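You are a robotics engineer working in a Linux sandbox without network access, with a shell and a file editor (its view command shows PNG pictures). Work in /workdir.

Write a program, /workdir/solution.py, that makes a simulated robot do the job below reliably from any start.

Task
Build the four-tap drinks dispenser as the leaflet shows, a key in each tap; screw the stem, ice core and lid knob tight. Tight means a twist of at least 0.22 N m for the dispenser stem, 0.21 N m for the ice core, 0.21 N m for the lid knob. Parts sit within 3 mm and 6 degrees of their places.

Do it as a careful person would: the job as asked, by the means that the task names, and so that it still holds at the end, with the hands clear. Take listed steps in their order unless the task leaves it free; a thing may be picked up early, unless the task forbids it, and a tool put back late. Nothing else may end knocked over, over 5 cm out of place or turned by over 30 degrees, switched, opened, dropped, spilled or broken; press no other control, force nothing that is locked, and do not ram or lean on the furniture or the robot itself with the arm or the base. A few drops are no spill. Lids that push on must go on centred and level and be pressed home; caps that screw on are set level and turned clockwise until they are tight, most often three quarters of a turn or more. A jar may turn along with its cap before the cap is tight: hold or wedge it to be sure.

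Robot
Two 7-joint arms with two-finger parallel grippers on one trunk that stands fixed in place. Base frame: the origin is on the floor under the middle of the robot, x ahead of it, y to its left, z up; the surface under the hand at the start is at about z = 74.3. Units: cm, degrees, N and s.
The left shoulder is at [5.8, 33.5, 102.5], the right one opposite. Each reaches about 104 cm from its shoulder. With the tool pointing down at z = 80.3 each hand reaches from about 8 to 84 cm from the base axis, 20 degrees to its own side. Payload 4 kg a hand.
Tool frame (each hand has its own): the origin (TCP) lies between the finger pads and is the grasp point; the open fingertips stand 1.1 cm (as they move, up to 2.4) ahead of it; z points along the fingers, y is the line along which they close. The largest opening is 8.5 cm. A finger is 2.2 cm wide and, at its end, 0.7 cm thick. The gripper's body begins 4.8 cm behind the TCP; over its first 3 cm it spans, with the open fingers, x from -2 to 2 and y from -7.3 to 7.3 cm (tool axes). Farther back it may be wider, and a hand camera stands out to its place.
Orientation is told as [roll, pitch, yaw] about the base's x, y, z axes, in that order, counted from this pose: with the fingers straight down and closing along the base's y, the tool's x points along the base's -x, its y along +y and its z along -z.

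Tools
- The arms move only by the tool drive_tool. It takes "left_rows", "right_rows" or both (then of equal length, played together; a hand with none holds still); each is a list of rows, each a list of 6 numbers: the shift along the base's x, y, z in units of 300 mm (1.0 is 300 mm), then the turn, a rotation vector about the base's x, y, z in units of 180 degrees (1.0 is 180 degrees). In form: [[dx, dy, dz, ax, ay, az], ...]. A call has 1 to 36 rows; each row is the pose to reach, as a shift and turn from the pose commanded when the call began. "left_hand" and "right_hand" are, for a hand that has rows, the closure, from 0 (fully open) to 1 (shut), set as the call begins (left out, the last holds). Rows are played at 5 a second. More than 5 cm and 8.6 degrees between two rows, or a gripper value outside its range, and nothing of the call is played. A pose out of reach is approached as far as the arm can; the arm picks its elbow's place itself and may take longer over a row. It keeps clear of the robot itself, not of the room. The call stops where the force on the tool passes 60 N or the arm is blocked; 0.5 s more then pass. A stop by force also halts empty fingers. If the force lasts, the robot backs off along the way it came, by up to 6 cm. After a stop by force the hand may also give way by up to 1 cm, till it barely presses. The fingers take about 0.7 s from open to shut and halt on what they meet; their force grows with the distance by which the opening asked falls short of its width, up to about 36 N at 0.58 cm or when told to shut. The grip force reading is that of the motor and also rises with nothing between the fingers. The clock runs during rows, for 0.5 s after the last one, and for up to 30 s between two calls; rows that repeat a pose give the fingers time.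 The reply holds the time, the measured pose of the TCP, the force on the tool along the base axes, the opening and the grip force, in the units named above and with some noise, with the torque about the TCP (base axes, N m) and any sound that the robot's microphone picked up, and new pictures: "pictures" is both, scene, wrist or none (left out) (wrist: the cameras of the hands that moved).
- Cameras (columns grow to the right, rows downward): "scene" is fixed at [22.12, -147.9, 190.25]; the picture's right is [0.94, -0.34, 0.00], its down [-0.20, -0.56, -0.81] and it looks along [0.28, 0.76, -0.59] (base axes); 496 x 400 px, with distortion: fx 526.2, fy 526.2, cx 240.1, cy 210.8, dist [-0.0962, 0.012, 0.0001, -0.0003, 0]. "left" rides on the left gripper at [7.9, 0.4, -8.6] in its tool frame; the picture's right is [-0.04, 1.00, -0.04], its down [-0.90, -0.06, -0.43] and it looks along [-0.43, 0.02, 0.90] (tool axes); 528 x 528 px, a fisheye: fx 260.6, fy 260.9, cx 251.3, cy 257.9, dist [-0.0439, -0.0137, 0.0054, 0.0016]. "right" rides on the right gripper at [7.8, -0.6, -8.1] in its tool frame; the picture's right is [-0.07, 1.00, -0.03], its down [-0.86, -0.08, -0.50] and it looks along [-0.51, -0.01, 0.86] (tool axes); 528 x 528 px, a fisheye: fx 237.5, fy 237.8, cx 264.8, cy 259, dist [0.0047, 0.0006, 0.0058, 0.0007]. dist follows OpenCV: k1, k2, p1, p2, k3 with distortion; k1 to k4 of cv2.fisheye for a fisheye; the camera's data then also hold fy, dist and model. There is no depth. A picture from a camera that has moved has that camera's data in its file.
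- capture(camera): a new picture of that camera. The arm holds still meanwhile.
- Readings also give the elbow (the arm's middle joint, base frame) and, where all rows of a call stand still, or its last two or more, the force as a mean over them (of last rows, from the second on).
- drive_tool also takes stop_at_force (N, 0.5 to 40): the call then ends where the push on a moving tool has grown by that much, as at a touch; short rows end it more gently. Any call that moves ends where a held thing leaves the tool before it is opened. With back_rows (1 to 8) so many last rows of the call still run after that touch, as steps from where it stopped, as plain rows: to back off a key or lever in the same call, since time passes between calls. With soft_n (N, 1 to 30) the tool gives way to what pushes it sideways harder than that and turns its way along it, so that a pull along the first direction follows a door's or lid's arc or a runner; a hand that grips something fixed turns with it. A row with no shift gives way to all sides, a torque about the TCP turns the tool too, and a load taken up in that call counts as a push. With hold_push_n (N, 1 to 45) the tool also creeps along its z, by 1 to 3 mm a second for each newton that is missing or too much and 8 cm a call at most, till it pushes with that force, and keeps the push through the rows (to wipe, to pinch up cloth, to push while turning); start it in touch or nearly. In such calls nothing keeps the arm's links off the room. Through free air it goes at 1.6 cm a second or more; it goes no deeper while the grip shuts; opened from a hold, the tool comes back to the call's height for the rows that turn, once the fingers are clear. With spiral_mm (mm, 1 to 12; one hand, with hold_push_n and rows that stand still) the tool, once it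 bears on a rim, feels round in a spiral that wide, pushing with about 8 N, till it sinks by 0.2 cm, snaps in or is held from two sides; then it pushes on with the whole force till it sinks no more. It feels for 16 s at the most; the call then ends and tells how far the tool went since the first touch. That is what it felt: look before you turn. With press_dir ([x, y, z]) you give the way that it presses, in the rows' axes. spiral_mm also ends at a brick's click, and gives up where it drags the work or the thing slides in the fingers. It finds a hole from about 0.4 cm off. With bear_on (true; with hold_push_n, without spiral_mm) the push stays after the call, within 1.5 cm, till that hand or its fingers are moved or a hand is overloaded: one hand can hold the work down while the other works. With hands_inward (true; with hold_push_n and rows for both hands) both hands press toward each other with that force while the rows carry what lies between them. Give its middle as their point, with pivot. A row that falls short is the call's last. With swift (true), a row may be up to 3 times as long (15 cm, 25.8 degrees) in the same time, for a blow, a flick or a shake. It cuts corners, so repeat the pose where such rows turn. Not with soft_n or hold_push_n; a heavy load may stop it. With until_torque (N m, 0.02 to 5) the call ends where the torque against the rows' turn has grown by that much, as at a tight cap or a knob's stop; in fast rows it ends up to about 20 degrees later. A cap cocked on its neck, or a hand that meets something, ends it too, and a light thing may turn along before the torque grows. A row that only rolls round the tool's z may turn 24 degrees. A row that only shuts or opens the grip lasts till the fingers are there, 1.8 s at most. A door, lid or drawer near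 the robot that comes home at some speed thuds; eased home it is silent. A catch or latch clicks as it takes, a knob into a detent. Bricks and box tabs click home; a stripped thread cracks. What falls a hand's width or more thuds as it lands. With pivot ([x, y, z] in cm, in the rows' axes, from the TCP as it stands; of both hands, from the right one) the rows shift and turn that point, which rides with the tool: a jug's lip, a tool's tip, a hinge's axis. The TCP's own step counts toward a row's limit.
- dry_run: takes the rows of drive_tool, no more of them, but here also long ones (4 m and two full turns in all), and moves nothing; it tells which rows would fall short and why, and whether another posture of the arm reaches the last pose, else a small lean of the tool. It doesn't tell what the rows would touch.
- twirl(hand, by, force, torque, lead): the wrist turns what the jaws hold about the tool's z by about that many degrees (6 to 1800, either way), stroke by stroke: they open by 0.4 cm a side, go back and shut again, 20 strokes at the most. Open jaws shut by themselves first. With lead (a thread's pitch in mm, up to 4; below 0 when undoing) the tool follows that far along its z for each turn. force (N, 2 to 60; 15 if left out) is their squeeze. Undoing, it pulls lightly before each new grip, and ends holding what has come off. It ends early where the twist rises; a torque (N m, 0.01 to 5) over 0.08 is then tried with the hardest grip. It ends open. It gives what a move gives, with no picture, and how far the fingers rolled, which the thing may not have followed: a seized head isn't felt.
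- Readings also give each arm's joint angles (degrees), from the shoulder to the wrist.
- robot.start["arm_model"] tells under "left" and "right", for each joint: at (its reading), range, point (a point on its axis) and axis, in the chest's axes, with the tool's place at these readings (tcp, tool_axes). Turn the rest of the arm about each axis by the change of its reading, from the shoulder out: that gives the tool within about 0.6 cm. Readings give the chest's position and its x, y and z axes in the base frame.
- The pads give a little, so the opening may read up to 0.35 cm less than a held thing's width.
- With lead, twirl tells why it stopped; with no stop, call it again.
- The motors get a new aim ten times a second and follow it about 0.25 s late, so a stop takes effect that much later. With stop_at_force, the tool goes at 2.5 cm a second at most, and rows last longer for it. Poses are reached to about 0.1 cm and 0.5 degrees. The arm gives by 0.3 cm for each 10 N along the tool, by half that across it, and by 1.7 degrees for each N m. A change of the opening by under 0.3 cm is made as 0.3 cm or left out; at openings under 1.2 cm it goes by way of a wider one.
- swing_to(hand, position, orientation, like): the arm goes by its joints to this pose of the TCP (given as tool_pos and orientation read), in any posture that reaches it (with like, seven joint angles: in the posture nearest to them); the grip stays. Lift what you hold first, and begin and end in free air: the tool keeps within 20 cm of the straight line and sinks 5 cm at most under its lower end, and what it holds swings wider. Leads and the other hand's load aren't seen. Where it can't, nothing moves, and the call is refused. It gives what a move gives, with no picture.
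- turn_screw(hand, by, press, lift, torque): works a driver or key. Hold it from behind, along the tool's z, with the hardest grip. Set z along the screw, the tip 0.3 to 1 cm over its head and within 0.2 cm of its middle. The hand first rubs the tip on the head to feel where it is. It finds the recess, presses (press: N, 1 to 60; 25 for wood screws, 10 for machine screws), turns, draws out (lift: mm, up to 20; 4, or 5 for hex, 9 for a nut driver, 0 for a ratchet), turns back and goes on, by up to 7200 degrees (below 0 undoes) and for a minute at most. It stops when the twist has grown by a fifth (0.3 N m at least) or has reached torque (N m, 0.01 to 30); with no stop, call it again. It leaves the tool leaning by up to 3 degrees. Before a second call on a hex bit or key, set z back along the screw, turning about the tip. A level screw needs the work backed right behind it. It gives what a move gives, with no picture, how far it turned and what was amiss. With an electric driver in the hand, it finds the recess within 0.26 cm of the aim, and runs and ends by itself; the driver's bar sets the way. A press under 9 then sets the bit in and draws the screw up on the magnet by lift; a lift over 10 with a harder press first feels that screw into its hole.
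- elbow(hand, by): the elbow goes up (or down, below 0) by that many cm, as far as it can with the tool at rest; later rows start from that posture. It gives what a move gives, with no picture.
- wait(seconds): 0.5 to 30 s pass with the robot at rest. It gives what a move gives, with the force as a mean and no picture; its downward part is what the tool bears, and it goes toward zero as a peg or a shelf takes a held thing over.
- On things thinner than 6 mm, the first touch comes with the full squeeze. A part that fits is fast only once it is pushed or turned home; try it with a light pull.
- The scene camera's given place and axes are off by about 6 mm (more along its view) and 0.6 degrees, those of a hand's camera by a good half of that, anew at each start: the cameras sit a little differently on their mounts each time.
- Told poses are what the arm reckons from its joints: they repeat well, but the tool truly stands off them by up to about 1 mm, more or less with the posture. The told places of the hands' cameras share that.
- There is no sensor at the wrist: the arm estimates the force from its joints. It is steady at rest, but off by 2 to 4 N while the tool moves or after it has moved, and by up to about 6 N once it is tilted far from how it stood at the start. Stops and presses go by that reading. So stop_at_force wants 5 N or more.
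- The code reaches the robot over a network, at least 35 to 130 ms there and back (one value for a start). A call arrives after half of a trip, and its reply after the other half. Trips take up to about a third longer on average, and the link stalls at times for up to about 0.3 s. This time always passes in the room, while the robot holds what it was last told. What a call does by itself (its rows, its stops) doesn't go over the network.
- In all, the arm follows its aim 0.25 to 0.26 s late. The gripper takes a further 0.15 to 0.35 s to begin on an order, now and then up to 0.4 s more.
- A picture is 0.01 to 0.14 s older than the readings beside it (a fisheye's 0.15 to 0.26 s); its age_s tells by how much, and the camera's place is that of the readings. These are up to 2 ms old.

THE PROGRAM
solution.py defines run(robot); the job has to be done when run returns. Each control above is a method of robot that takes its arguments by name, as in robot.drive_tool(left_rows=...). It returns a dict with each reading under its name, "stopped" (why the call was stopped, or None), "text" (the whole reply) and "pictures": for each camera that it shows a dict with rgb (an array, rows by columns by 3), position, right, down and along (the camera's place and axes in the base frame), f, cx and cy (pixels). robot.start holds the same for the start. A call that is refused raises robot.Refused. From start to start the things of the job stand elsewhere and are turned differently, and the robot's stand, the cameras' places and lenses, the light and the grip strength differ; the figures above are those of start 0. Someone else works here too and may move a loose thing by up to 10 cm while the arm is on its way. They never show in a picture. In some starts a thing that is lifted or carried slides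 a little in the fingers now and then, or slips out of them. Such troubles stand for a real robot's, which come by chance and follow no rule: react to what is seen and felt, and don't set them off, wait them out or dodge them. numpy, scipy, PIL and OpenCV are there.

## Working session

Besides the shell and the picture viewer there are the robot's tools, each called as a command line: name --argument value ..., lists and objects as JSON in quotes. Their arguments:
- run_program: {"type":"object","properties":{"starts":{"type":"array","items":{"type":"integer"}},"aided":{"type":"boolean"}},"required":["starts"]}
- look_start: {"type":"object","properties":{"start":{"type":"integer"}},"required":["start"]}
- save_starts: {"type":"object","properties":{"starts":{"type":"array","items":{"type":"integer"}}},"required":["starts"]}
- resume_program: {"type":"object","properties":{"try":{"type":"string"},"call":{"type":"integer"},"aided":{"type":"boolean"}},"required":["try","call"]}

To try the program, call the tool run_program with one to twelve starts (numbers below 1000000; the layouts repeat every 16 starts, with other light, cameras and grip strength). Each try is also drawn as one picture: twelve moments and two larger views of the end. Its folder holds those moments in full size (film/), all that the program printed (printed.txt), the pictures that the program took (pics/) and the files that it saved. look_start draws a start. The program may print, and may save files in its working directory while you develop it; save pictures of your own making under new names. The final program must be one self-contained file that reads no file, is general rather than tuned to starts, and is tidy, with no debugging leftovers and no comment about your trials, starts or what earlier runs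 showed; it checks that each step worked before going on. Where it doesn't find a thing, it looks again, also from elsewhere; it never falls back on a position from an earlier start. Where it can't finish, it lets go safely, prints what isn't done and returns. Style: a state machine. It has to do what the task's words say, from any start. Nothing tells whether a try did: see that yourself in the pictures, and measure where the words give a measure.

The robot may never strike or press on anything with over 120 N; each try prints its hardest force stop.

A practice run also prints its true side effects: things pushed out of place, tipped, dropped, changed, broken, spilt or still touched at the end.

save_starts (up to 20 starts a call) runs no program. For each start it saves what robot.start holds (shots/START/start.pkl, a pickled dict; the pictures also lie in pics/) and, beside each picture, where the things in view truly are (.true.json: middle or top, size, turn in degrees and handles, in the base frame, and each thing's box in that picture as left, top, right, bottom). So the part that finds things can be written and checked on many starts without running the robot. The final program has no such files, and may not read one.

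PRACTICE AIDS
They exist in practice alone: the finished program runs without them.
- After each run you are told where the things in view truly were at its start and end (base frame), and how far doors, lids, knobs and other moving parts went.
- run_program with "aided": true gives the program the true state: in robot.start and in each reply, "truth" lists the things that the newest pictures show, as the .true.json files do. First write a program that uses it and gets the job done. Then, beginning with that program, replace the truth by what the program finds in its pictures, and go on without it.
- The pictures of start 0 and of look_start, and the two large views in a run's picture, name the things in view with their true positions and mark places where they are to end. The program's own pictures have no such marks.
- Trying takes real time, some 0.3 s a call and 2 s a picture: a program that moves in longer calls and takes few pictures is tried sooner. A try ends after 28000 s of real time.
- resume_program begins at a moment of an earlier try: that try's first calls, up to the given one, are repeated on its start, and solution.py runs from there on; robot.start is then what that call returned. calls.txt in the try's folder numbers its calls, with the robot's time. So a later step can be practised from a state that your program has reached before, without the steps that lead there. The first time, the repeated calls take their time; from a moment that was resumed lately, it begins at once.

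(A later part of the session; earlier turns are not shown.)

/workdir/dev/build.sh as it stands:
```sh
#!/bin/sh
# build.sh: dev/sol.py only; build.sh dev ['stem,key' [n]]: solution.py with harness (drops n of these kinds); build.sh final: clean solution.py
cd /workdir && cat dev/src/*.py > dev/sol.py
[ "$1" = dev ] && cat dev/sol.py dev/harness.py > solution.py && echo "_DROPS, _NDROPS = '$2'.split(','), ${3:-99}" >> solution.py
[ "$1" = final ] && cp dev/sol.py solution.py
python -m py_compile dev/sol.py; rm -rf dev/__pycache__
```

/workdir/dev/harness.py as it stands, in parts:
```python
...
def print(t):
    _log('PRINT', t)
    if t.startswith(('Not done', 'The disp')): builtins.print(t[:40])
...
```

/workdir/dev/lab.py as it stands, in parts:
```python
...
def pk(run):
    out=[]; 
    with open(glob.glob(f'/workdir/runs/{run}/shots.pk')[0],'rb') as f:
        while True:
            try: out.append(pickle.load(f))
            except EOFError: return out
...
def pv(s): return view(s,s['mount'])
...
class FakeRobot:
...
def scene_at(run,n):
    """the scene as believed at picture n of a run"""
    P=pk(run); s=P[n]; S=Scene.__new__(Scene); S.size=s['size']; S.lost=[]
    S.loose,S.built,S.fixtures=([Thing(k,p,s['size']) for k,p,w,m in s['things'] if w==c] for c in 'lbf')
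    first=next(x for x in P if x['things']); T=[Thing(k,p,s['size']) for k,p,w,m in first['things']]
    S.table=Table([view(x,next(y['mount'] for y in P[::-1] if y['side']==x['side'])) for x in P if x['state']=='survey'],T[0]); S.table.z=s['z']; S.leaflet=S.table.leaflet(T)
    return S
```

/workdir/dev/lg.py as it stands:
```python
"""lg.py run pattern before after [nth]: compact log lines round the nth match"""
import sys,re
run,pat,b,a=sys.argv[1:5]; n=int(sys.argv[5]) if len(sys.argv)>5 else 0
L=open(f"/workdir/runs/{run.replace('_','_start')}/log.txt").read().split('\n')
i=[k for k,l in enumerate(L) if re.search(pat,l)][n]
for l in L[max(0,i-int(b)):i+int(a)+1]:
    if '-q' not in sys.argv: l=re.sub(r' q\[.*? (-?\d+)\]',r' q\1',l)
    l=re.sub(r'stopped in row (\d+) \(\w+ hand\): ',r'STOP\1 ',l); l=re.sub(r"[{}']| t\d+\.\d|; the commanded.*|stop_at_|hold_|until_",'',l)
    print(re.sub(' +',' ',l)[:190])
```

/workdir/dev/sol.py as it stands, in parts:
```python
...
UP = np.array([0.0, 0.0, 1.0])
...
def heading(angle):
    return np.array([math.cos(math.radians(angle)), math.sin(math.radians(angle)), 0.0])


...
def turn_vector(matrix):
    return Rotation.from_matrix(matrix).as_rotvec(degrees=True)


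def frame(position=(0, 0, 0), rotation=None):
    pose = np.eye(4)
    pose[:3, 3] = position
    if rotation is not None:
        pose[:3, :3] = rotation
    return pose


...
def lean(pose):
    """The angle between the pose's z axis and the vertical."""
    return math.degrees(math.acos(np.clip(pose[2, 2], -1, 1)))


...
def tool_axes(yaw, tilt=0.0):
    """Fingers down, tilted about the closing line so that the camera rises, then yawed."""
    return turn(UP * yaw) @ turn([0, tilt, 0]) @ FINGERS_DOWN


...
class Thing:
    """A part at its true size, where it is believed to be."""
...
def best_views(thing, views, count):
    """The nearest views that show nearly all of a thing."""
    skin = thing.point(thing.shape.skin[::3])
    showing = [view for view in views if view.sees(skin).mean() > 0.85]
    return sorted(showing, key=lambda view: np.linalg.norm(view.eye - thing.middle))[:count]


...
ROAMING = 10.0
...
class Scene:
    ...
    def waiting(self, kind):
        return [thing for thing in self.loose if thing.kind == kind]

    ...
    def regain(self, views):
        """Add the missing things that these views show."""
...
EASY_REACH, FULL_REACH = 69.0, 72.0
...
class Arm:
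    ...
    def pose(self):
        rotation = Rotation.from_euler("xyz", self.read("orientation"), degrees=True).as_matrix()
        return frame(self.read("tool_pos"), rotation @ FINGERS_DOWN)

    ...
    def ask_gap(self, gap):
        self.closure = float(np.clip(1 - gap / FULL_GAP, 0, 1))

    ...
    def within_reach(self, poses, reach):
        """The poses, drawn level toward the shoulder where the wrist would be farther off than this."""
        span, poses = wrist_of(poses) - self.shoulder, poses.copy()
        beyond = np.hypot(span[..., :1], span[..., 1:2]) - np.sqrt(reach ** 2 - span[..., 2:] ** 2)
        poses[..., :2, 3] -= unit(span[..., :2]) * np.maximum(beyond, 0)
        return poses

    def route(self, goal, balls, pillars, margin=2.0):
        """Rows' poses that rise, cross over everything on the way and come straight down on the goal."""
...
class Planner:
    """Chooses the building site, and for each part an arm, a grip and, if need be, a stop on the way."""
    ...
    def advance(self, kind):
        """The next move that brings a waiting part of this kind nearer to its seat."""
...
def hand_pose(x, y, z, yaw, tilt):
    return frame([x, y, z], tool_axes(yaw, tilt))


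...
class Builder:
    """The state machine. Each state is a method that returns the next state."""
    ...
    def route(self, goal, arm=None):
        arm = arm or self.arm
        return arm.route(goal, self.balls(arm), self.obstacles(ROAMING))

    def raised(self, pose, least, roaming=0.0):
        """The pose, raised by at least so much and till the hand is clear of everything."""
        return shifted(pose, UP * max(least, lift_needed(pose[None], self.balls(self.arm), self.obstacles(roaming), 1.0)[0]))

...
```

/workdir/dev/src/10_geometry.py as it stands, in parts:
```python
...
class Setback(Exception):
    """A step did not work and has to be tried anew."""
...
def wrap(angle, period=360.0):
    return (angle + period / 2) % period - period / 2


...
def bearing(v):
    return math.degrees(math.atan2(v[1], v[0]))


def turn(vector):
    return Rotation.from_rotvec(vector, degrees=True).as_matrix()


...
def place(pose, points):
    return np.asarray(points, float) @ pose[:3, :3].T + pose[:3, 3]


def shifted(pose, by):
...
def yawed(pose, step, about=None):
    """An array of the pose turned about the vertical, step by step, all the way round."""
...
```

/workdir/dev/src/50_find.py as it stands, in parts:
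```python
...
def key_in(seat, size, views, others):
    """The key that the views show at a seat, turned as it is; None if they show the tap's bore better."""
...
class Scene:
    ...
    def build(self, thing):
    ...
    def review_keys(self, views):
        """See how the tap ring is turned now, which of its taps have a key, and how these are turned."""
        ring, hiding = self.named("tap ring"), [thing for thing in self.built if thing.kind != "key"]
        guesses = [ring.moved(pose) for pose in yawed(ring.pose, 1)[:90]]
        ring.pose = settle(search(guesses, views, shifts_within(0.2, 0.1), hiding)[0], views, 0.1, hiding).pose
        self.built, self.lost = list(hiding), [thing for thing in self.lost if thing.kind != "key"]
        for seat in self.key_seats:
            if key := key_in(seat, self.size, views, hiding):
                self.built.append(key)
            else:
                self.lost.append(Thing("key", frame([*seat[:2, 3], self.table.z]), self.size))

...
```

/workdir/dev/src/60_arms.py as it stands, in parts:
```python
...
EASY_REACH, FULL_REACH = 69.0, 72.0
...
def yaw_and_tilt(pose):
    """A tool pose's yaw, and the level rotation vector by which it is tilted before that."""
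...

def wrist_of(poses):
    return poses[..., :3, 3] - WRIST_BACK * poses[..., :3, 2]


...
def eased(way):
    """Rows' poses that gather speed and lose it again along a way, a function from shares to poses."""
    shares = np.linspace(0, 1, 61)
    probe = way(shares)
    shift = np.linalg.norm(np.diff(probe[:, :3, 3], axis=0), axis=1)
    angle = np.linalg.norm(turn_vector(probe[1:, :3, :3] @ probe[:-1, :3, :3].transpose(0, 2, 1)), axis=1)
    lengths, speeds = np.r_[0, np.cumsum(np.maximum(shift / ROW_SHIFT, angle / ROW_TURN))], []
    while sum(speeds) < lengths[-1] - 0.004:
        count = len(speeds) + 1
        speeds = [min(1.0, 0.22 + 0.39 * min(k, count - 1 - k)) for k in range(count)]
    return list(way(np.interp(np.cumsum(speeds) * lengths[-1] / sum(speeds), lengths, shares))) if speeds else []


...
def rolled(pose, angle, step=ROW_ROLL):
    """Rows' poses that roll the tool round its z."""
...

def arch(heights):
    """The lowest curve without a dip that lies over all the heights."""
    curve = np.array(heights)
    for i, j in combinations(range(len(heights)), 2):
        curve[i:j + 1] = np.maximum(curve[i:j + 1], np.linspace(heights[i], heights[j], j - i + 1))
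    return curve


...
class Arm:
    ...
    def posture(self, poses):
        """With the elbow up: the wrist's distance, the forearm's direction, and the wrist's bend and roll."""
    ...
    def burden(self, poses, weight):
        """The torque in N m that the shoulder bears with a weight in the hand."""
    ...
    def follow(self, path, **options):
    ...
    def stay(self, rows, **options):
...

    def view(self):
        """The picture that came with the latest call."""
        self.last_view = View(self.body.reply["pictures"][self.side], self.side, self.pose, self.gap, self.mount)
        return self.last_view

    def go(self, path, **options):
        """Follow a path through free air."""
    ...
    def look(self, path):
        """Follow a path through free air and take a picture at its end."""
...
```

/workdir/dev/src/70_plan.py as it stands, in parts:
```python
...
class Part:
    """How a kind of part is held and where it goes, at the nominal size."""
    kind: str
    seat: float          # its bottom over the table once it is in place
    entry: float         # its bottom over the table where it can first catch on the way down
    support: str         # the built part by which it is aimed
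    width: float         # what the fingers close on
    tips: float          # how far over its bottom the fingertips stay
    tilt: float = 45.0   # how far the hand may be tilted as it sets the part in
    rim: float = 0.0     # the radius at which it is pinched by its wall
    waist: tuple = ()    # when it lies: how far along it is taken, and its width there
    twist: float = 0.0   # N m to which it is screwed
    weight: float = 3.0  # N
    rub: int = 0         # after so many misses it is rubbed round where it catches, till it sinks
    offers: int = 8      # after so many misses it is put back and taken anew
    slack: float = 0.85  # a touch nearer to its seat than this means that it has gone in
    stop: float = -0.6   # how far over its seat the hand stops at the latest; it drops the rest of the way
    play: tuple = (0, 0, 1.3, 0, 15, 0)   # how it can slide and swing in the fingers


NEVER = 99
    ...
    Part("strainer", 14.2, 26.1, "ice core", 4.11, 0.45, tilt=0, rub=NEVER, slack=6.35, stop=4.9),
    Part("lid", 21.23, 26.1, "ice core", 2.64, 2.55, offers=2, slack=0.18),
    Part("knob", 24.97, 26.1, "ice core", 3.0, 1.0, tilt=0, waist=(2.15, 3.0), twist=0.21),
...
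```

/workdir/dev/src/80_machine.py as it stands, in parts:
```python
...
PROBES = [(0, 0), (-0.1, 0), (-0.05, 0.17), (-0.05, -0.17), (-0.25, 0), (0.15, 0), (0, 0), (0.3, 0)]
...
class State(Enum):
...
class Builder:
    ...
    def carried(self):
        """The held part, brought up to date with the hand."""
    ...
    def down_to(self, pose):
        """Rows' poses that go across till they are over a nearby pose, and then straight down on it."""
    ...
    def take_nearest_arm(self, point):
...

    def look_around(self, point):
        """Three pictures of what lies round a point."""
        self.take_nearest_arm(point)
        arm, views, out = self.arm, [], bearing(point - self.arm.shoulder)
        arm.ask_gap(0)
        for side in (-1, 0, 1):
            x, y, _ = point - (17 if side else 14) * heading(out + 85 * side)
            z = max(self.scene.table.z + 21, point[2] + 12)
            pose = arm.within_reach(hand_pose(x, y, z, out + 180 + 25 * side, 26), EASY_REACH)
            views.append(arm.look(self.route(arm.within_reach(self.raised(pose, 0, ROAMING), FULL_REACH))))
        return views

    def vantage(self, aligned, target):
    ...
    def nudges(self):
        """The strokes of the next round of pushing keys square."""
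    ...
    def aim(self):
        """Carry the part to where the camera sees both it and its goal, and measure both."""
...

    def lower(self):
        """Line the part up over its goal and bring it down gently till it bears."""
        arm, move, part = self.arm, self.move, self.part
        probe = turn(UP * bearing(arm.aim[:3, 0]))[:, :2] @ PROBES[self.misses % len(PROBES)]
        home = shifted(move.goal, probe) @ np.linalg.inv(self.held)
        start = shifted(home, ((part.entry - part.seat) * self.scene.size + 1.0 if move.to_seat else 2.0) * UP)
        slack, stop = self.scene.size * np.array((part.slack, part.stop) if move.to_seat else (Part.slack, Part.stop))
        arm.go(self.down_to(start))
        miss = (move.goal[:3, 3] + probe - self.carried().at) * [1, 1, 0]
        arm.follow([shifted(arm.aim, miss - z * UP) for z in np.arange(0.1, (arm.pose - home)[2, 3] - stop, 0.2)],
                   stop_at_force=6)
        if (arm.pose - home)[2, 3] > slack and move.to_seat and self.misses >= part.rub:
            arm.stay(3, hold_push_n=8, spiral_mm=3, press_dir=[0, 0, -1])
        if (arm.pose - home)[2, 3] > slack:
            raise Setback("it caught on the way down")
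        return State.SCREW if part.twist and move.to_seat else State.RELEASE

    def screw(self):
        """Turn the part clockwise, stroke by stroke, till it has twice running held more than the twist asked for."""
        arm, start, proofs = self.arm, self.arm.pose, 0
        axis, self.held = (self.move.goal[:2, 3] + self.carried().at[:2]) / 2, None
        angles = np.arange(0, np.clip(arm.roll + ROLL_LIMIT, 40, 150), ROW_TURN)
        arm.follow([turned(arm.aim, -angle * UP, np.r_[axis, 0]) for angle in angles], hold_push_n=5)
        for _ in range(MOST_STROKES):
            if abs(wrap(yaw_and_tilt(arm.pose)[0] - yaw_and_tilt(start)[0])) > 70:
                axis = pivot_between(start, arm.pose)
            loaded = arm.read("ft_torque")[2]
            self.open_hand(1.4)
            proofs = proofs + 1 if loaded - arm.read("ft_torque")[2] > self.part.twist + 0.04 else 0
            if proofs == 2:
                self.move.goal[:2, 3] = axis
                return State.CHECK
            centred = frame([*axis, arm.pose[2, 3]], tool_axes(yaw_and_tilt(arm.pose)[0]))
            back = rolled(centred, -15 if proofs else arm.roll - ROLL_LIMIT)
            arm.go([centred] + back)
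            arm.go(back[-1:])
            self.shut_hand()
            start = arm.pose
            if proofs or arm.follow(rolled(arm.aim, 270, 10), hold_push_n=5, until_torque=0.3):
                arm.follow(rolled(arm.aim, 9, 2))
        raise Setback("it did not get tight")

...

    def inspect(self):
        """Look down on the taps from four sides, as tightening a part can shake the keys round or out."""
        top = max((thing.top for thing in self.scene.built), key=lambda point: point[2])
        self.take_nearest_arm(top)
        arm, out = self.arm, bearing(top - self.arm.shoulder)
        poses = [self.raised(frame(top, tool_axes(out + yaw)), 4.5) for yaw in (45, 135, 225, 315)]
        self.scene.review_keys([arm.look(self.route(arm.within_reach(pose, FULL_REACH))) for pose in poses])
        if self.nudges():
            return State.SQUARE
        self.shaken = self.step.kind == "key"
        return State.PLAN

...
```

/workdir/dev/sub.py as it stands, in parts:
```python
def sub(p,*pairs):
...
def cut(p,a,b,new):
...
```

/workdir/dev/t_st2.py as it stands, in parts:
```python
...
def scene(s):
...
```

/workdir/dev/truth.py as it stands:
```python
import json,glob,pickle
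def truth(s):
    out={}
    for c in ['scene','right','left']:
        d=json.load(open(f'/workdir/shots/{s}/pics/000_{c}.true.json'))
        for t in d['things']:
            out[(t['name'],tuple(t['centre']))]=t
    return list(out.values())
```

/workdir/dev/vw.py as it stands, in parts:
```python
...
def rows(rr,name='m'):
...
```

```bash
cd /workdir/dev; cat t_low.py; python t_low.py 043 lid; python t_low.py 042 lid; grep -h '^XL' ../runs/044_*/log.txt | awk '{print $2,$3,$4,$5,$6,$8}' | tr '\n' ';' | cut -c1-1700; grep -n 'WRIST_BACK =' src/*; sed -n '/^def tool_axes/,/^def /p;/^def hand_balls/,/^def lift_needed/p' src/10_geometry.py
```

```text
"""t_low.py glob kind: heights over home at each stop while lowering"""
from lab import *
import sys,re
kind=sys.argv[2]
for d in sorted(glob.glob(f'/workdir/runs/{sys.argv[1]}_*')):
    run=os.path.basename(d)
    try: P=pk(run)
    except Exception: continue
    L={int(m[1]):l for l in open(d+'/log.txt') if (m:=re.match(r'\s+c(\d+) ',l))}
    for n,s in enumerate(P[:-1]):
        if s['kind']==kind and s['state']=='aim' and s['goal'][2,3]>s['z']+1 and s['held'] is not None:
            nx=P[n+1]; held=nx['held'] if nx['held'] is not None else s['held']
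            home=nx['goal']@np.linalg.inv(held); out=[]
            for c in range(s['call']+1,nx['call']):
                l=L[c]
                if 'stop_at_force' in l or 'spiral' in l:
                    pos=np.array(re.search(r'\} \[([^\]]*)\]',l)[1].split(),float); F=re.search(r'F\[([^\]]*)\]',l)[1]
                    t=l.split('] ')[-1]; t=re.sub(r'stopped in row \d+ \(\w+ hand\): |the force on the tool.*|the \w+ tool went since the first touch|; the commanded[^{]*','',t).strip()
                    out.append(f"{pos-home[:3,3]} {'F'+F if 'spiral' in l else ''} {t[:70]}")
            if out: print(run[:3],run[9:],' | '.join(out))
043 49 [ 0.04 -0.03  0.59]   | [-0.09 -0.13  0.27] F2.0 1.2 8.2 {'': [-0.09 -0.09 -0.29]}
043 49 [ 0.02 -0.06  0.59]   | [-0.04 -0.13  0.32] F1.3 2.1 4.9 {'': [-0.06 -0.09 -0.23]}
043 49 [-0.1  -0.06  1.68]   | [-0.12 -0.03  0.5 ] F-1.3 -2.1 7.2 {'': [-0.03 0.01 -0.05]}
043 49 [0.03 0.25 2.92]   | [0.13 0.07 0.25] F-0.7 0.1 -0.3 it sank and bears again or is held from two sides{'': [0.08 -0.2 -2.64
043 51 [-0.03 -0.1   0.37]   | [-0.03 -0.02  0.36] F-2.0 -5.2 8.7 {'': [-0.03 0.05 -0.03]}
043 51 [-0.08 -0.11  0.52]   | [ 0.02 -0.14  0.51] F-2.5 -3.0 5.3 {'': [0.05 -0.02 0.02]}
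043 51 [-0.17 -0.07  2.81]   | [ 0.   -0.17  0.71] F1.2 0.0 -0.2 it sank and bears again or is held from two sides{'': [0.18 -0.1 -2.11
043 51 [-0.12  0.15  2.83]   | [-0.04 -0.2   0.64] F0.9 1.2 0.2 it sank and bears again or is held from two sides{'': [0.04 -0.34 -2.1
043 51 [0.16 0.03 2.83]   | [-0.04 -0.19  0.6 ] F0.1 -0.4 -0.2 it sank and bears again or is held from two sides{'': [-0.22 -0.2 -2.1
043 51 [ 0.03 -0.16  0.6 ]   | [ 0.06 -0.08  0.57] F-7.4 -3.0 8.5 {'': [0.03 0.06 -0.02]}
043 51 [-0.35 -0.1   2.74]   | [ 0.05 -0.13  0.58] F-0.5 0.3 0.8 it sank and bears again or is held from two sides{'': [0.4 -0.03 -2.18
043 51 [-9.17 38.32 23.66]   | [-9.47 38.11 21.48] F0.1 -0.2 0.4 it sank and bears again or is held from two sides{'': [-0.31 -0.2 -2.1
043 51 [ 0.07 -0.04  2.52]   | [-0.06  0.07  0.46] F-0.1 -0.1 -1.1 it sank and bears again or is held from two sides{'': [-0.14 0.12 -2.0
043 51 [-0.04 -0.06  2.56]   | [-0.32 -0.17  0.5 ] F0.5 -1.7 0.3 it sank and bears again or is held from two sides{'': [-0.3 -0.14 -2.0
043 51 [-0.15  0.01  2.53]   | [-0.26 -0.41  0.37] F0.0 0.1 -1.4 it sank and bears again or is held from two sides{'': [-0.1 -0.42 -2.1
043 51 [-0.09  0.03  0.53]   | [ 0.01 -0.11  0.02] F-0.5 0.9 -1.0 it sank and bears again or is held from two sides{'': [0.09 -0.13 -0.5
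043 53 [-0.01  0.02  0.43]   | [0.03 0.17 0.29] F-3.9 -1.2 6.9 {'': [0.02 0.06 -0.07]}
043 53 [-0.07 -0.07 -0.06]  
043 55 [-0.15 -0.01  0.31]   | [-0.1   0.05  0.24] F-6.8 -8.1 8.4 {'': [0.05 0.05 -0.05]}
043 55 [0.09 0.02 2.53]   | [ 0.43 -0.39 -0.04] F0.1 -2.2 1.3 it sank and bears again or is held from two sides{'': [0.37 -0.41 -2.5
043 55 [-0.02  0.    0.09]  
043 56 [ 0.02 -0.12  2.64]   | [-0.03  0.16  0.  ] F0.3 0.8 2.0 it sank and bears again or is held from two sides{'': [-0.05 0.27 -2.6
043 57 [ 0.02 -0.06  2.6 ]   | [-0.17 -0.09 -0.01] F4.7 -3.2 7.0 {'': [-0.22 -0.01 -0.02]}
043 58 [ 0.06 -0.02  0.48]   | [-0.04 -0.04  0.47] F8.0 -2.6 6.3 {'': [-0.11 -0.01 0.01]}
043 58 [-0.1  -0.02  2.56]   | [-0.18 -0.06  0.06] F1.1 -1.7 1.7 it sank and bears again or is held from two sides{'': [-0.06 -0.02 -2.
043 59 [ 0.06 -0.01  2.44]   | [ 0.02  0.08 -0.01] F2.0 -6.8 6.8 {'': [-0.01 0.06 -0.04]}
043 61 [-0.02 -0.08  0.6 ]   | [ 0.27 -0.13  0.36] F-4.7 -2.4 -0.2 it sank and bears again or is held from two sides{'': [0.27 -0.05 -0.2
043 61 [-0.06  0.08  2.74]   | [-0.05 -0.22  0.4 ] F0.6 1.4 0.3 it sank and bears again or is held from two sides{'': [0.02 -0.28 -2.3
043 61 [-0.18 -0.1   2.68]   | [ 0.19 -0.03  0.3 ] F0.6 0.7 0.4 it sank and bears again or is held from two sides{'': [0.37 0.06 -2.35
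043 61 [-0.04  0.15  2.7 ]   | [ 0.17 -0.16  0.4 ] F-0.4 0.4 -0.4 it sank and bears again or is held from two sides{'': [0.21 -0.3 -2.31
043 61 [0.18 0.02 1.82]   | [ 0.21 -0.08  1.04] F-0.4 0.2 -1.2 it sank and bears again or is held from two sides{'': [0.02 -0.09 -0.7
043 61 [ 0.1  -0.06  2.15]   | [ 0.15 -0.09  1.24] F0.3 1.6 0.6 it sank and bears again or is held from two sides{'': [0.03 -0.02 -0.9
043 61 [-0.36 -0.12  3.46]   | [-0.13 -0.02  2.58] F0.0 -0.8 0.4 it sank and bears again or is held from two sides{'': [0.23 0.11 -0.87
043 61 [-3.61 38.25 25.71]   | [-3.88 38.33 23.34] F-0.6 0.5 1.2 it sank and bears again or is held from two sides{'': [-0.26 0.07 -2.3
043 61 [-0.06 -0.01  2.69]   | [-0.48 -0.24  0.49] F-1.0 0.9 -0.8 it sank and bears again or is held from two sides{'': [-0.42 -0.23 -2.
043 61 [-0.04 -0.01  0.54]   | [-0.01 -0.22  0.32] F-7.7 1.7 7.1 {'': [0.0 -0.19 -0.23]}
043 61 [-0.1  -0.05  0.65]   | [-0.06 -0.09  0.51] F1.8 -4.9 6.5 {'': [0.08 -0.03 -0.15]}
043 61 [-0.09  0.13  2.89]   | [-0.08 -0.16  0.54] F-1.1 0.0 1.0 it sank and bears again or is held from two sides{'': [0.03 -0.31 -2.3
043 61 [0.22 0.07 2.86]   | [-0.   -0.18  0.12] F1.3 0.2 0.4 it sank and bears again or is held from two sides{'': [-0.22 -0.26 -2.
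043 63 [ 0.03 -0.    0.53]   | [-0.01 -0.04  0.05] F3.5 -5.0 6.6 {'': [-0.05 -0.07 -0.47]}
042 33 [-0.03 -0.07  0.02]  
042 34 [-0.08  0.08  0.55]   | [-0.09  0.08  0.35] F-3.3 6.5 7.1 {'': [-0.04 -0.01 -0.18]}
042 34 [-0.13 -0.06  0.51]   | [-0.15 -0.05  0.37] F3.0 -0.8 8.1 {'': [-0.03 -0.03 -0.11]}
042 34 [0.22 0.03 2.79]   | [-0.08 -0.05  0.55] F-0.8 1.3 3.0 it sank and bears again or is held from two sides{'': [-0.27 -0.08 -2.
042 34 [-0.12 -0.01  0.56]   | [-0.11  0.04  0.55] F0.9 -4.4 10.7 {'': [0.02 0.07 -0.02]}
042 34 [-0.13  0.15  2.84]   | [-0.05  0.06  0.59] F-0.7 1.3 2.0 it sank and bears again or is held from two sides{'': [0.11 -0.11 -2.2
042 34 [-0.01 -0.12  0.77]   | [-0.1  -0.02  0.58] F1.8 2.0 8.0 {'': [-0.09 0.09 -0.17]}
042 34 [0.44 0.09 2.82]   | [0.01 0.01 0.63] F0.2 1.4 1.1 it sank and bears again or is held from two sides{'': [-0.42 -0.08 -2.
042 34 [-6.35 40.02 23.58]   | [-5.98 40.08 21.5 ] F0.7 0.9 0.9 it sank and bears again or is held from two sides{'': [0.37 0.06 -2.07
042 34 [-0.07 -0.02  2.42]   | [-0.12 -0.12  0.22] F-0.1 3.2 7.9 {'': [-0.04 -0.08 -0.23]}
042 34 [0.11 0.02 2.51]   | [ 0.03 -0.13 -0.04] F-1.1 2.0 1.8 it sank and bears again or is held from two sides{'': [-0.08 -0.19 -2.
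042 35 [-0.08  0.    0.01]  
042 36 [ 0.   -0.01  0.6 ]   | [0.01 0.13 0.35] F-4.5 -1.1 6.1 {'': [-0.01 0.13 -0.23]}
042 36 [0.1  0.01 0.  ]  
042 37 [-0.07 -0.14  0.41]   | [-0.18 -0.14  0.34] F8.5 1.5 4.7 {'': [-0.09 0.0 -0.04]}
042 37 [ 0.01 -0.03  2.81]   | [0.03 0.05 0.52] F3.5 -0.2 5.2 {'': [0.04 0.1 -0.04]}
042 37 [0.14 0.12 2.86]   | [ 0.02 -0.14  0.51] F0.4 -0.2 0.0 it sank and bears again or is held from two sides{'': [-0.1 -0.27 -2.3
042 37 [-0.04 -0.09  0.54]   | [-0.   -0.07  0.53] F-2.0 -6.9 6.1 {'': [0.06 0.06 -0.01]}
042 37 [-0.14 -0.02  2.95]   | [ 0.04 -0.07  0.66] F0.5 0.2 -1.4 it sank and bears again or is held from two sides{'': [0.14 -0.11 -2.2
042 37 [ 0.22 -0.15  2.94]   | [ 0.02 -0.04  0.64] F0.0 0.1 -0.7 it sank and bears again or is held from two sides{'': [-0.19 0.1 -2.29
042 37 [0.25 0.22 2.94]   | [0.06 0.01 0.65] F0.8 -0.9 -0.9 it sank and bears again or is held from two sides{'': [-0.17 -0.22 -2.
042 37 [-16.62  50.52  24.26]   | [-16.27  50.81  22.02] F1.1 0.9 -1.3 it sank and bears again or is held from two sides{'': [0.38 0.28 -2.24
042 37 [ 0.03 -0.03  0.18]  
042 38 [-0.   -0.01  2.76]   | [-0.05 -0.14  0.27] F1.0 0.0 5.0 {'': [-0.07 -0.14 -0.1]}
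042 39 [0.11 0.07 2.6 ]   | [-0.22 -0.16  0.  ] F2.3 -0.4 1.0 it sank and bears again or is held from two sides{'': [-0.34 -0.23 -2.
042 42 [ 0.04 -0.07  2.47]   | [-0.14 -0.08  0.02] F4.3 0.5 9.3 {'': [-0.13 -0.08 0.0]}
042 43 [ 0.05  0.02 -0.01]  
042 44 [-0.03 -0.03  0.4 ]   | [-0.02 -0.09  0.32] F0.6 7.8 7.1 {'': [0.01 -0.08 -0.07]}
042 44 [ 0.08  0.04 -0.  ]  
042 46 [ 0.01 -0.01  0.02]  
r0 probes 0 0.35 F0 0.01;r0.15 probes 0 0.29 F-1 0.09;r0.27 probes 1 0.28 F-1 0.08;r0 probes 0 0.32 F0 0.01;r0.15 probes 0 0.23 F1 0.14;r0.27 probes 0 0.35 F-0 0.01;r0 probes 1 0.35 F0 0.06;r0.15 probes 0 0.83 F7 0.83;r0.27 probes 1 0.25 F3 -0.07;r0 probes 1 0.33 F0 0.05;r0.15 probes 0 0.32 F0 0.07;r0.27 probes 1 0.28 F-1 0.06;r0 probes 0 0.60 F6 0.51;r0.15 probes 0 0.30 F-1 0.07;r0.27 probes 0 0.26 F-1 0.04;r0 probes 0 0.36 F0 0.08;r0.15 probes 0 0.25 F-0 0.07;r0.27 probes 4 0.18 F0 0.09;r0 probes 0 0.38 F-1 0.01;r0.15 probes 0 0.55 F4 0.53;r0.27 probes 1 0.30 F1 -0.02;r0 probes 0 0.35 F0 0.01;r0.15 probes 0 0.31 F-0 -0.00;r0.27 probes 0 0.24 F-1 -0.01;r0 probes 5 0.53 F4 0.49;r0.15 probes 0 0.35 F-0 0.02;r0.27 probes 0 0.27 F1 -0.00;r0 probes 1 0.32 F-1 -0.00;r0.15 no entry 2.72  ;r0.27 probes 0 0.28 F-1 0.05;r0 probes 0 0.32 F2 -0.00;r0.15 no entry 2.76  ;r0.27 probes 0 0.31 F-0 0.02;r0 probes 3 0.33 F1 0.03;r0.15 no entry 2.71  ;r0.27 probes 0 0.27 F0 -0.00;
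src/10_geometry.py:124:WRIST_BACK = 31.0
def tool_axes(yaw, tilt=0.0):
    """Fingers down, tilted about the closing line so that the camera rises, then yawed."""
    return turn(UP * yaw) @ turn([0, tilt, 0]) @ FINGERS_DOWN


def sample(image, pixels):
def hand_balls(gap):
    """Balls (x, y, z, radius) in the tool frame that fill the hand and the wrist."""
    half, tip = gap / 2, fingertip(gap)
    finger = [(x, half + 0.37, tip - z, 0.42) for x in (-0.75, 0, 0.75) for z in np.linspace(0.35, 3.5, 6)]
    finger += [(0, half + 0.7, tip - z, 0.7) for z in (1.4, 2.3, 3.2)]
    for (y0, z0), (y1, z1), xs in (((half + 0.8, tip - 4.5), (1.3, -7.7), (-1.25, 0, 1.25)),
                                   ((half + 2.2, tip - 4.8), (6.0, tip - 9.0), (-0.7, 0.7))):
        finger += [(x, y0 + (y1 - y0) * t, z0 + (z1 - z0) * t, 0.8) for x in xs for t in np.linspace(0, 1, 5)]
    finger += [(0, 0.9, -6.8, 2.1), (0, 3.2, -8.3, 2.0), (6.8, 3.0, -15.3, 2.2)]
    body = [(0, 0, -10.0, 3.2), (-4.2, 0, -10.0, 2.4), (6.8, 0, -15.3, 2.2), (8.2, 0, -9.9, 2.3)]
    body += [(0, 0, -z, 4.2) for z in (12.5, 16, 20, 24)] + [(0, 0, -28, 5.0), (0, 0, -WRIST_BACK, 6.0)]
    return np.array(finger + [(x, -y, z, r) for x, y, z, r in finger] + body)


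# ---------------------------------------------------------------- clearances

def room_at(points, pillars):
    """The level distance from points to the nearest of the pillars (x, y, radius, top)."""
    room = np.full(points.shape[:-1], np.inf)
    for x, y, radius, _ in pillars:
        room = np.minimum(room, np.hypot(points[..., 0] - x, points[..., 1] - y) - radius)
    return room


def ball_gaps(poses, balls, pillars):
    """For each pose, ball and nearby pillar: how far beside it, and how far above it, the ball's middle is."""
    middles = (np.einsum("nij,bj->nbi", poses[:, :3, :3], balls[:, :3]) + poses[:, None, :3, 3]).astype(np.float32)
    beside = cKDTree(middles[:, ::3, :2].reshape(-1, 2)).query(pillars[:, :2])[0] - pillars[:, 2]
    x, y, radius, top = pillars[beside <= max(beside.min(), 0) + 18].T.astype(np.float32)
    return np.maximum(np.hypot(middles[..., :1] - x, middles[..., 1:2] - y) - radius, 0), middles[..., 2:] - top


def clearance(poses, balls, pillars):
    """For each pose, the least distance between the balls that ride with it and the pillars."""
    beside, above = ball_gaps(poses, balls, pillars)
    return (np.hypot(beside, np.maximum(above, 0)).min(2) - balls[:, 3]).min(1)


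def lift_needed(poses, balls, pillars, margin):
```

```bash
cd /workdir/dev; cat sub.py; python lg.py 044_34 'steps farther' 4 1 0 | cut -c1-170; cat > t_row.py <<'E'
from lab import *
import re
P=pk('044_start34'); n=len(P)-1; S=scene_at('044_start34',n)
b=Builder(FakeRobot()); b.scene=S; arm=b.arm; rng=np.random.default_rng(0); W=[]
c=S.built[0].at
for k in range(300):
    def rp(): return arm.within_reach(frame(c+rng.uniform(9,30)*heading(rng.uniform(0,360))+UP*rng.uniform(8,25),tool_axes(rng.uniform(0,360),rng.uniform(0,50))),FULL_REACH)
    arm.aim=b.raised(rp(),0); rows=np.array([arm.aim]+b.route(b.raised(rp(),0)))
    W.append((np.linalg.norm(np.diff(rows[:,:3,3],axis=0),axis=1).max(),np.linalg.norm(turn_vector(rows[1:,:3,:3]@rows[:-1,:3,:3].transpose(0,2,1)),axis=1).max()))
print(np.sort(W,0)[-8:].T)
E
python t_row.py
```

```text
def sub(p,*pairs):
    p='/workdir/dev/src/'+p; s=open(p).read()
    for a,b in pairs:
        assert s.count(a)==1,(p,a,s.count(a)); s=s.replace(a,b)
    open(p,'w').write(s)
def cut(p,a,b,new):
    p='/workdir/dev/src/'+p; s=open(p).read(); i=s.index(a); j=s.index(b,i) if b else len(s)
    open(p,'w').write(s[:i]+new+s[j:])
 FIND -> PLAN cpu 48
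 c279 l 19 [38.06 65.0 108.01] [-0.2 5.1 -140.1] F[-0.2 -0.1 -0.5] T[0.28 -0.01 -0.27] g0.0/32.6 q9 
PLAN key right [ 74.16 -17.53 75.17] -> spot [ 66. -11.69 75.16] tilt 114 cost 2.9
 c280 r 24 [37.98 -64.96 107.98] [0.0 4.9 140.2] F[0.0 0.9 0.6] T[-0.06 -0.21 0.12] g0.0/30.5 q17 
!! approach key: Setback(drive_tool was refused: row 19 steps farther than a row can; nothing moved)
PRINT key, approach: drive_tool was refused: row 19 steps farther than a row can; nothing moved
[[4.36 4.36 4.37 4.38 4.38 4.39 4.42 4.44]
 [7.79 7.79 7.79 7.79 7.8  7.8  7.8  7.8 ]]
```

```bash
cd /workdir/dev; cat > t_row.py <<'E'
from lab import *
P=pk('044_start34'); n=[k for k,s in enumerate(P) if s['call']>280][0]; S=scene_at('044_start34',n)
print([(t.kind,t.at,round(lean(t.pose))) for t in S.loose],P[n]['call'])
b=Builder(FakeRobot()); b.scene=S; arm=b.arm; b.planner=Planner(S,b.body.arms)
if not S.waiting('key'):
    m=[k for k,s in enumerate(P) if s['call']<279][-3:]; S.regain([pv(P[k]) for k in m])
m=b.planner.advance('key'); b.move=m; arm.aim=hand_pose(38,-65,108,140,5); arm.ask_gap(6.5)
b.body.reply=dict(b.body.reply,right_tool_pos=[38,-65,108],right_orientation=[0,4.9,140.2],right_finger_gap=0); b.body.reply['right_joint angles']=[-3,22,62,83,-21,81,17]
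goal=arm.within_reach(b.raised(m.thing.pose@m.grip,4,ROAMING),FULL_REACH)
rows=np.array([arm.aim]+b.route(goal))
print(np.linalg.norm(np.diff(rows[:,:3,3],axis=0),axis=1)); print(np.linalg.norm(turn_vector(rows[1:,:3,:3]@rows[:-1,:3,:3].transpose(0,2,1)),axis=1)); print(rows[:,2,3])
E
python t_row.py
```

```text
[('lid', array([ 71.96, -67.2 ,  74.  ]), 0), ('strainer', array([ 57.86, -65.54,  74.  ]), 0), ('knob', array([ 50.78, -32.03,  74.  ]), 0)] 283Traceback (most recent call last):
  File "/workdir/dev/t_row.py", line 7, in <module>
    m=b.planner.advance('key'); b.move=m; arm.aim=hand_pose(38,-65,108,140,5); arm.ask_gap(6.5)
  File "/workdir/dev/sol.py", line 1659, in advance
    return self.next_key()
           ~~~~~~~~~~~~~^^
  File "/workdir/dev/sol.py", line 1625, in next_key
    move = min(moves, key=lambda move: (not move.works, np.linalg.norm((move.thing.at - self.site)[:2])))
ValueError: min() iterable argument is empty
```

```bash
cd /workdir/dev; grep -E 'FOUND|^PLAN key' ../runs/044_start34/log.txt | sed -n 5,9p | cut -c1-140; sed -i 's/^    m=\[k for k,s in enumerate(P) if s\[.call.\]<279\]\[-3:\];/    import re; m=eval(re.search(r"FOUND v(\\[.*?\\]) key",open("..\/runs\/044_start34\/log.txt").read())[1]);/' t_row.py; python t_row.py
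```

```text
 FOUND v[93, 94, 95] key m0.56 lean 104 rise 0.0 err[-0.03 -0.09 -0.04] tilt 103
PLAN key right [ 74.16 -17.53  75.17] -> spot [ 66.   -11.69  75.16] tilt 114 cost 2.9
 FOUND v[129, 130, 131] key m0.57 lean 100 rise 0.0 err[-0.08 -0.1  -0.07] tilt 103
PLAN key right [ 74.1  -17.56  75.05] -> spot [ 66.   -11.69  75.16] tilt 110 cost 3.0
 FOUND v[159, 160, 161] key m0.60 lean 107 rise 0.0 err[-0.   -0.14  0.02] tilt 103
[('lid', array([ 71.96, -67.2 ,  74.  ]), 0), ('strainer', array([ 57.86, -65.54,  74.  ]), 0), ('knob', array([ 50.78, -32.03,  74.  ]), 0)] 283
[0.88 2.46 4.06 4.09 4.11 4.13 4.13 4.12 4.1  4.07 4.03 3.98 3.93 4.03 4.16 4.18 4.18 3.33 5.08 2.55 0.92 0.05 0.  ]
[1.63 4.52 7.41 7.41 7.41 7.41 7.41 7.41 7.41 7.41 7.41 7.41 7.41 6.53 5.65 4.7  4.73 3.78 1.82 0.87 0.32 0.2  0.  ]
[108.   107.93 107.72 107.39 107.05 106.72 106.39 106.05 105.72 105.38 105.05 104.72 104.38 104.03 101.84  98.83  95.38  91.91  89.14  84.13  81.61  80.71  80.66  80.66]
```

```bash
cd /workdir/dev; python - <<'E'
from sub import *
sub('60_arms.py',("    shares = np.linspace(0, 1, 61)\n","    shares = np.linspace(0, 1, 121)\n"))
sub('70_plan.py',
("    offers: int = 8 ","    stir: float = 0.0    # the radius at which it is led round as it sinks into a rim\n    offers: int = 8 "),
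('2.64, 2.55, offers=2, slack=0.18)','2.64, 2.55, rub=NEVER, stir=0.27, offers=4, slack=0.18)'))
cut('80_machine.py','    def lower(self):','    def screw(self):','''    def lower(self):
        """Line the part up over its goal and bring it down gently till it bears."""
        arm, move, part, size = self.arm, self.move, self.part, self.scene.size
        if not move.to_seat:
            part = Part(part.kind, 0.0, 1.0, "", part.width, part.tips, rub=NEVER)
        probe = turn(UP * bearing(arm.aim[:3, 0]))[:, :2] @ PROBES[self.misses % len(PROBES)]
        home = shifted(move.goal, probe) @ np.linalg.inv(self.held)

        def height():
            return (arm.pose - home)[2, 3]

        arm.go(self.down_to(shifted(home, ((part.entry - part.seat) * size + 1.0) * UP)))
        miss = (move.goal[:3, 3] + probe - self.carried().at) * [1, 1, 0]
        arm.sink(height() - (0.9 if part.stir else part.stop * size), miss)
        if part.stir and height() < 1.4:
            arm.go(helix(shifted(arm.aim, (0.75 - height()) * UP), part.stir, 0.45))
            arm.sink(height() - part.stop, step=0.1)
        if height() > part.slack * size and self.misses >= part.rub:
            arm.stay(3, hold_push_n=8, spiral_mm=3, press_dir=[0, 0, -1])
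        if height() > part.slack * size:
            raise Setback("it caught on the way down")
        return State.SCREW if part.twist else State.RELEASE

''')
sub('60_arms.py',
('def arch(heights):','''def helix(pose, radius, depth):
    """Rows' poses that circle round a pose as they sink slowly, and end under it."""
    return [shifted(pose, radius * min(1, n / 4, 35 - n) * heading(60 * n) - depth * n / 35 * UP) for n in range(1, 36)]


def arch(heights):'''),
('''    def view(self):''','''    def sink(self, depth, aside=0.0, step=0.2):
        """Go down gently, till something is touched."""
        self.follow([shifted(self.aim, aside - z * UP) for z in np.arange(step / 2, depth, step)], stop_at_force=6)

    def view(self):'''),
('def wrist_of(poses):','''def yaw_between(start, end):
    return abs(wrap(yaw_and_tilt(end)[0] - yaw_and_tilt(start)[0]))


def wrist_of(poses):'''))
sub('80_machine.py',
("            if abs(wrap(yaw_and_tilt(arm.pose)[0] - yaw_and_tilt(start)[0])) > 70:","            if yaw_between(start, arm.pose) > 70:"),
("""            if proofs or arm.follow(rolled(arm.aim, 270, 10), hold_push_n=5, until_torque=0.3):
                arm.follow(rolled(arm.aim, 9, 2))
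""","""            if not proofs:
                arm.follow(rolled(arm.aim, 270, 15), hold_push_n=5, until_torque=0.3)
            if yaw_between(start, arm.pose) < 8:
                arm.follow(rolled(arm.aim, 9, 2))
"""),
("""            pose = arm.within_reach(hand_pose(x, y, z, out + 180 + 25 * side, 26), EASY_REACH)
            views.append(arm.look(self.route(arm.within_reach(self.raised(pose, 0, ROAMING), FULL_REACH))))
        return views
""","""            views.append(self.look_from(hand_pose(x, y, z, out + 180 + 25 * side, 26), ROAMING))
        return views
"""),
("""    def look_around(self, point):""","""    def look_from(self, pose, roaming=0.0):
        \"\"\"A picture from as near to a pose as the arm's reach and the things around allow.\"\"\"
        for reach in np.linspace(EASY_REACH + 1, FULL_REACH, 3):
            pose = self.raised(self.arm.within_reach(pose, reach), 0, roaming)
        return self.arm.look(self.route(pose))

    def look_around(self, point):"""))
cut('80_machine.py','    def inspect(self):','        if self.nudges():','''    def inspect(self):
        """Look along the blade of each key, as tightening a part can shake the keys round or out."""
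        self.take_nearest_arm(self.scene.built[0].at)
        self.arm.ask_gap(0)
        views = []
        for seat in self.scene.key_seats:
            poses = yawed(frame(place(seat, np.array([0, -4.5, 7.0])), tool_axes(bearing(seat[:3, 0]))), 180)
            views.append(self.look_from(poses[np.abs(self.arm.posture(poses)[3]).argmin()]))
        self.scene.review_keys(views)
''')
sub('50_find.py',("""            if key := key_in(seat, self.size, views, hiding):
""","""            if key := key_in(seat, self.size, best_views(Thing("key", seat, self.size), views, 2) or views, hiding):
"""))
E
./build.sh dev; python t_row.py | sed -n 2p; sed -n '/^def yawed/,/^def /p' src/10_geometry.py; cat > t_look.py <<'E'
from lab import *
for run in sys.argv[1:]:
    run=run.replace('_','_start'); P=pk(run); n=[k for k,s in enumerate(P) if s['kind']=='knob' and s['state']=='check'][-1]; S=scene_at(run,n)
    k=S.waiting('knob')[0]; k.pose=P[n]['goal']; S.build(k)
    b=Builder(FakeRobot()); b.scene=S; b.arm=arm=min(b.body.arms,key=lambda a:np.linalg.norm(S.built[0].at-a.shoulder)); arm.closure=1
    b.body.reply=dict(b.body.reply,right_finger_gap=0,left_finger_gap=0); b.route=lambda p:p; arm.look=lambda p:p; out=[]
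    for seat in S.key_seats:
        poses = yawed(frame(place(seat, np.array([0, -4.5, 7.0])), tool_axes(bearing(seat[:3, 0]))), 180)
        p=poses[np.abs(arm.posture(poses)[3]).argmin()]; q=b.look_from(p); out.append(f"{np.hypot(*(q-p)[:2,3]):.1f}/{(q-p)[2,3]:.1f}/{arm.posture(q)[0]:.0f}/{arm.burden(q,0):.0f}")
    print(run,*out)
E
python t_look.py 042_33 042_34 042_35 042_36 042_38 042_39 042_43 042_46
```

```text
[0.89 2.47 4.07 4.1  4.12 4.13 4.14 4.13 4.11 4.08 4.04 3.99 3.93 3.96 4.17 4.19 4.19 4.13 4.19 2.56 0.92 0.05 0.  ]
def yawed(pose, step, about=None):
    """An array of the pose turned about the vertical, step by step, all the way round."""
    return np.array([turned(pose, UP * yaw, about) for yaw in np.arange(0, 360, step)])


def lean(pose):
042_start33 0.0/0.0/55/20 0.0/0.0/57/21 1.9/1.2/70/27 0.2/0.0/70/27
042_start34 0.0/0.0/69/27 0.0/0.0/55/20 0.0/0.0/61/23 4.9/5.6/71/27
042_start35 0.0/0.0/68/26 0.0/0.0/54/20 0.0/0.0/63/24 6.1/7.0/71/27
042_start36 0.0/0.0/53/19 0.0/0.0/53/19 0.0/0.0/68/26 0.0/0.0/68/26
042_start38 0.0/0.0/65/24 0.0/0.0/54/19 0.0/0.0/66/25 6.4/7.9/71/26
042_start39 0.0/0.0/57/21 0.0/0.0/55/20 0.4/0.0/70/27 1.6/0.6/70/27
042_start43 0.0/0.0/55/20 0.0/0.0/59/22 3.8/4.0/71/27 0.0/0.0/70/27
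042_start46 0.0/0.0/70/27 0.0/0.0/55/20 0.0/0.0/62/23 6.9/7.7/71/26
```

```bash
cd /workdir/dev; grep -nE 'FOUND|^PLAN (lid|knob)|^PRINT (lid|knob)|FIND|fit v.* lid' ../runs/044_start37/log.txt | grep -v trial | cut -c1-135 | sed -n 1,26p
```

```text
79: FOUND v[33, 34, 35] drip grid m0.75 lean 0 rise 0.0 err[-0.06  0.02 -0.11] tilt 0
80: FIND -> PLAN cpu 4
391:PLAN lid right [ 74.65 -53.85  73.63] -> seat [58.08 -2.97 95.05] tilt 20 cost 0.2
393:   fit v[111] lid m0.85 d[-0.07 -0.03  0.  ] err[-0.12  0.02 -0.1 ] tilt 0
416:   fit v[116] lid m0.80 d[-0.05  0.01  0.  ] err[-0.07  0.03 -0.1 ] tilt 0
417:PLAN lid right [ 74.53 -53.87  73.63] -> seat [58.05 -2.95 95.05] tilt 10 cost 0.2
419:   fit v[117] lid m0.77 d[-0.  0.  0.] err[-0.07  0.03 -0.1 ] tilt 0
442:   fit v[122] lid m0.77 d[-0.05  0.04  0.  ] err[-0.02 -0.04 -0.1 ] tilt 0
443:PLAN lid right [ 74.48 -53.84  73.63] -> seat [58.09 -2.97 95.05] tilt 10 cost 0.2
445:   fit v[123] lid m0.77 d[-0.03  0.    0.  ] err[-0.05 -0.03 -0.1 ] tilt 0
453:PRINT lid, aim: it slipped out of the fingers
460: FOUND v[126, 127, 128] lid m0.81 lean 0 rise 0.0 err[-0.05 -0.02 -0.1 ] tilt 0
461: FIND -> PLAN cpu 4
462:PLAN lid right [ 72.45 -49.22  73.63] -> seat [58.09 -2.97 95.05] tilt 10 cost 0.1
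464:   fit v[129] lid m0.84 d[-0.06 -0.06  0.  ] err[-0.11 -0.08 -0.1 ] tilt 0
489:   fit v[134] lid m0.82 d[ 0.03 -0.09  0.  ] err[-0.08 -0.08 -0.1 ] tilt 0
490:PLAN lid right [ 72.42 -49.38  73.63] -> seat [58.08 -2.97 95.05] tilt 10 cost 0.1
492:   fit v[135] lid m0.84 d[-0.02  0.    0.  ] err[-0.09 -0.07 -0.1 ] tilt 0
515:   fit v[140] lid m0.82 d[-0.09 -0.02  0.  ] err[-0.09  0.01 -0.1 ] tilt 0
516:PLAN lid right [ 72.31 -49.39  73.63] -> seat [58.09 -2.99 95.05] tilt 10 cost 0.1
518:   fit v[141] lid m0.84 d[-0.02 -0.01  0.  ] err[-0.1  0.  -0.1] tilt 0
541:   fit v[146] lid m0.83 d[-0.05 -0.02  0.  ] err[-0.05 -0.12 -0.1 ] tilt 0
542:PLAN lid right [ 72.25 -49.42  73.63] -> seat [57.97 -2.97 95.05] tilt 10 cost 0.1
544:   fit v[147] lid m0.83 d[-0.01  0.05  0.  ] err[-0.07 -0.07 -0.1 ] tilt 0
552:PRINT lid, aim: it slipped out of the fingers
559: FOUND v[150, 151, 152] lid m0.80 lean 0 rise 0.0 err[-0.04 -0.02 -0.1 ] tilt 0
```

```bash
cd /workdir/dev; grep -nE 'FOUND|^PLAN (lid|knob)|^PRINT (lid|knob)|FIND|fit v.* (lid|knob)' ../runs/044_start37/log.txt | grep -v trial | cut -c1-135 | sed -n '34,56p'
```

```text
615:PLAN lid right [ 70.25 -44.99  73.63] -> seat [58.1  -2.99 95.05] tilt 10 cost 0.1
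617:   fit v[165] lid m0.83 d[ 0.02 -0.01  0.  ] err[-0.03  0.   -0.1 ] tilt 0
636:PRINT lid, aim: it slipped out of the fingers
643: FOUND v[169, 170, 171] lid m0.73 lean 0 rise 0.0 err[ 0.03 -0.02 -0.4 ] tilt 4
644: FIND -> PLAN cpu 6
645:PLAN lid right [ 62.63 -23.12  73.63] -> seat [57.95 -2.98 95.05] tilt 10 cost 0.1
647:   fit v[172] lid m0.63 d[-0.22 -0.19  0.  ] err[-0.19 -0.2  -0.4 ] tilt 4
672:   fit v[177] lid m0.67 d[ 0.32  0.04 -0.  ] err[-0.27 -0.16 -0.3 ] tilt 3
673:PLAN lid right [ 62.73 -23.26  73.63] -> seat [57.95 -2.97 95.05] tilt 10 cost 0.1
675:   fit v[178] knob m0.02 d[-0.53 -0.22  0.  ] err[ 8.53 -1.75 -0.05] tilt 74
676:   fit v[178] lid m0.70 d[0.11 0.12 0.  ] err[-0.15 -0.05 -0.3 ] tilt 3
680: FOUND v[179, 180, 181] knob m0.48 lean 177 rise 0.0 err[ 0.32 -0.09 -0.04] tilt 74
681: FIND -> PLAN cpu 5
682:PLAN knob right [ 49.29 -20.75  76.67] -> spot [ 59.61 -34.04  75.15] tilt 132 cost 2.5
684:   fit v[182] knob m0.33 d[ 0.27 -0.34 -0.  ] err[ 0.59 -0.44 -0.04] tilt 74
685:   fit v[182] knob m0.33 d[ 0.27 -0.34 -0.  ] err[ 0.59 -0.44 -0.04] tilt 74
690:PRINT lid, grasp: the fingers did not close on it
697: FOUND v[183, 184, 185] knob m0.45 lean 175 rise 0.0 err[ 0.25  0.   -0.01] tilt 76
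698: FIND -> PLAN cpu 5
701:PLAN knob right [ 49.73 -20.74  76.7 ] -> spot [ 59.61 -36.96  75.15] tilt 145 cost 4.8
703:   fit v[186] knob m0.24 d[-0.08 -0.45  0.  ] err[ 0.17 -0.45 -0.01] tilt 76
704:   fit v[186] knob m0.27 d[ 0.06 -1.61  0.  ] err[ 0.31 -1.61 -0.01] tilt 76
706:PRINT lid, approach: it is not where it was
```

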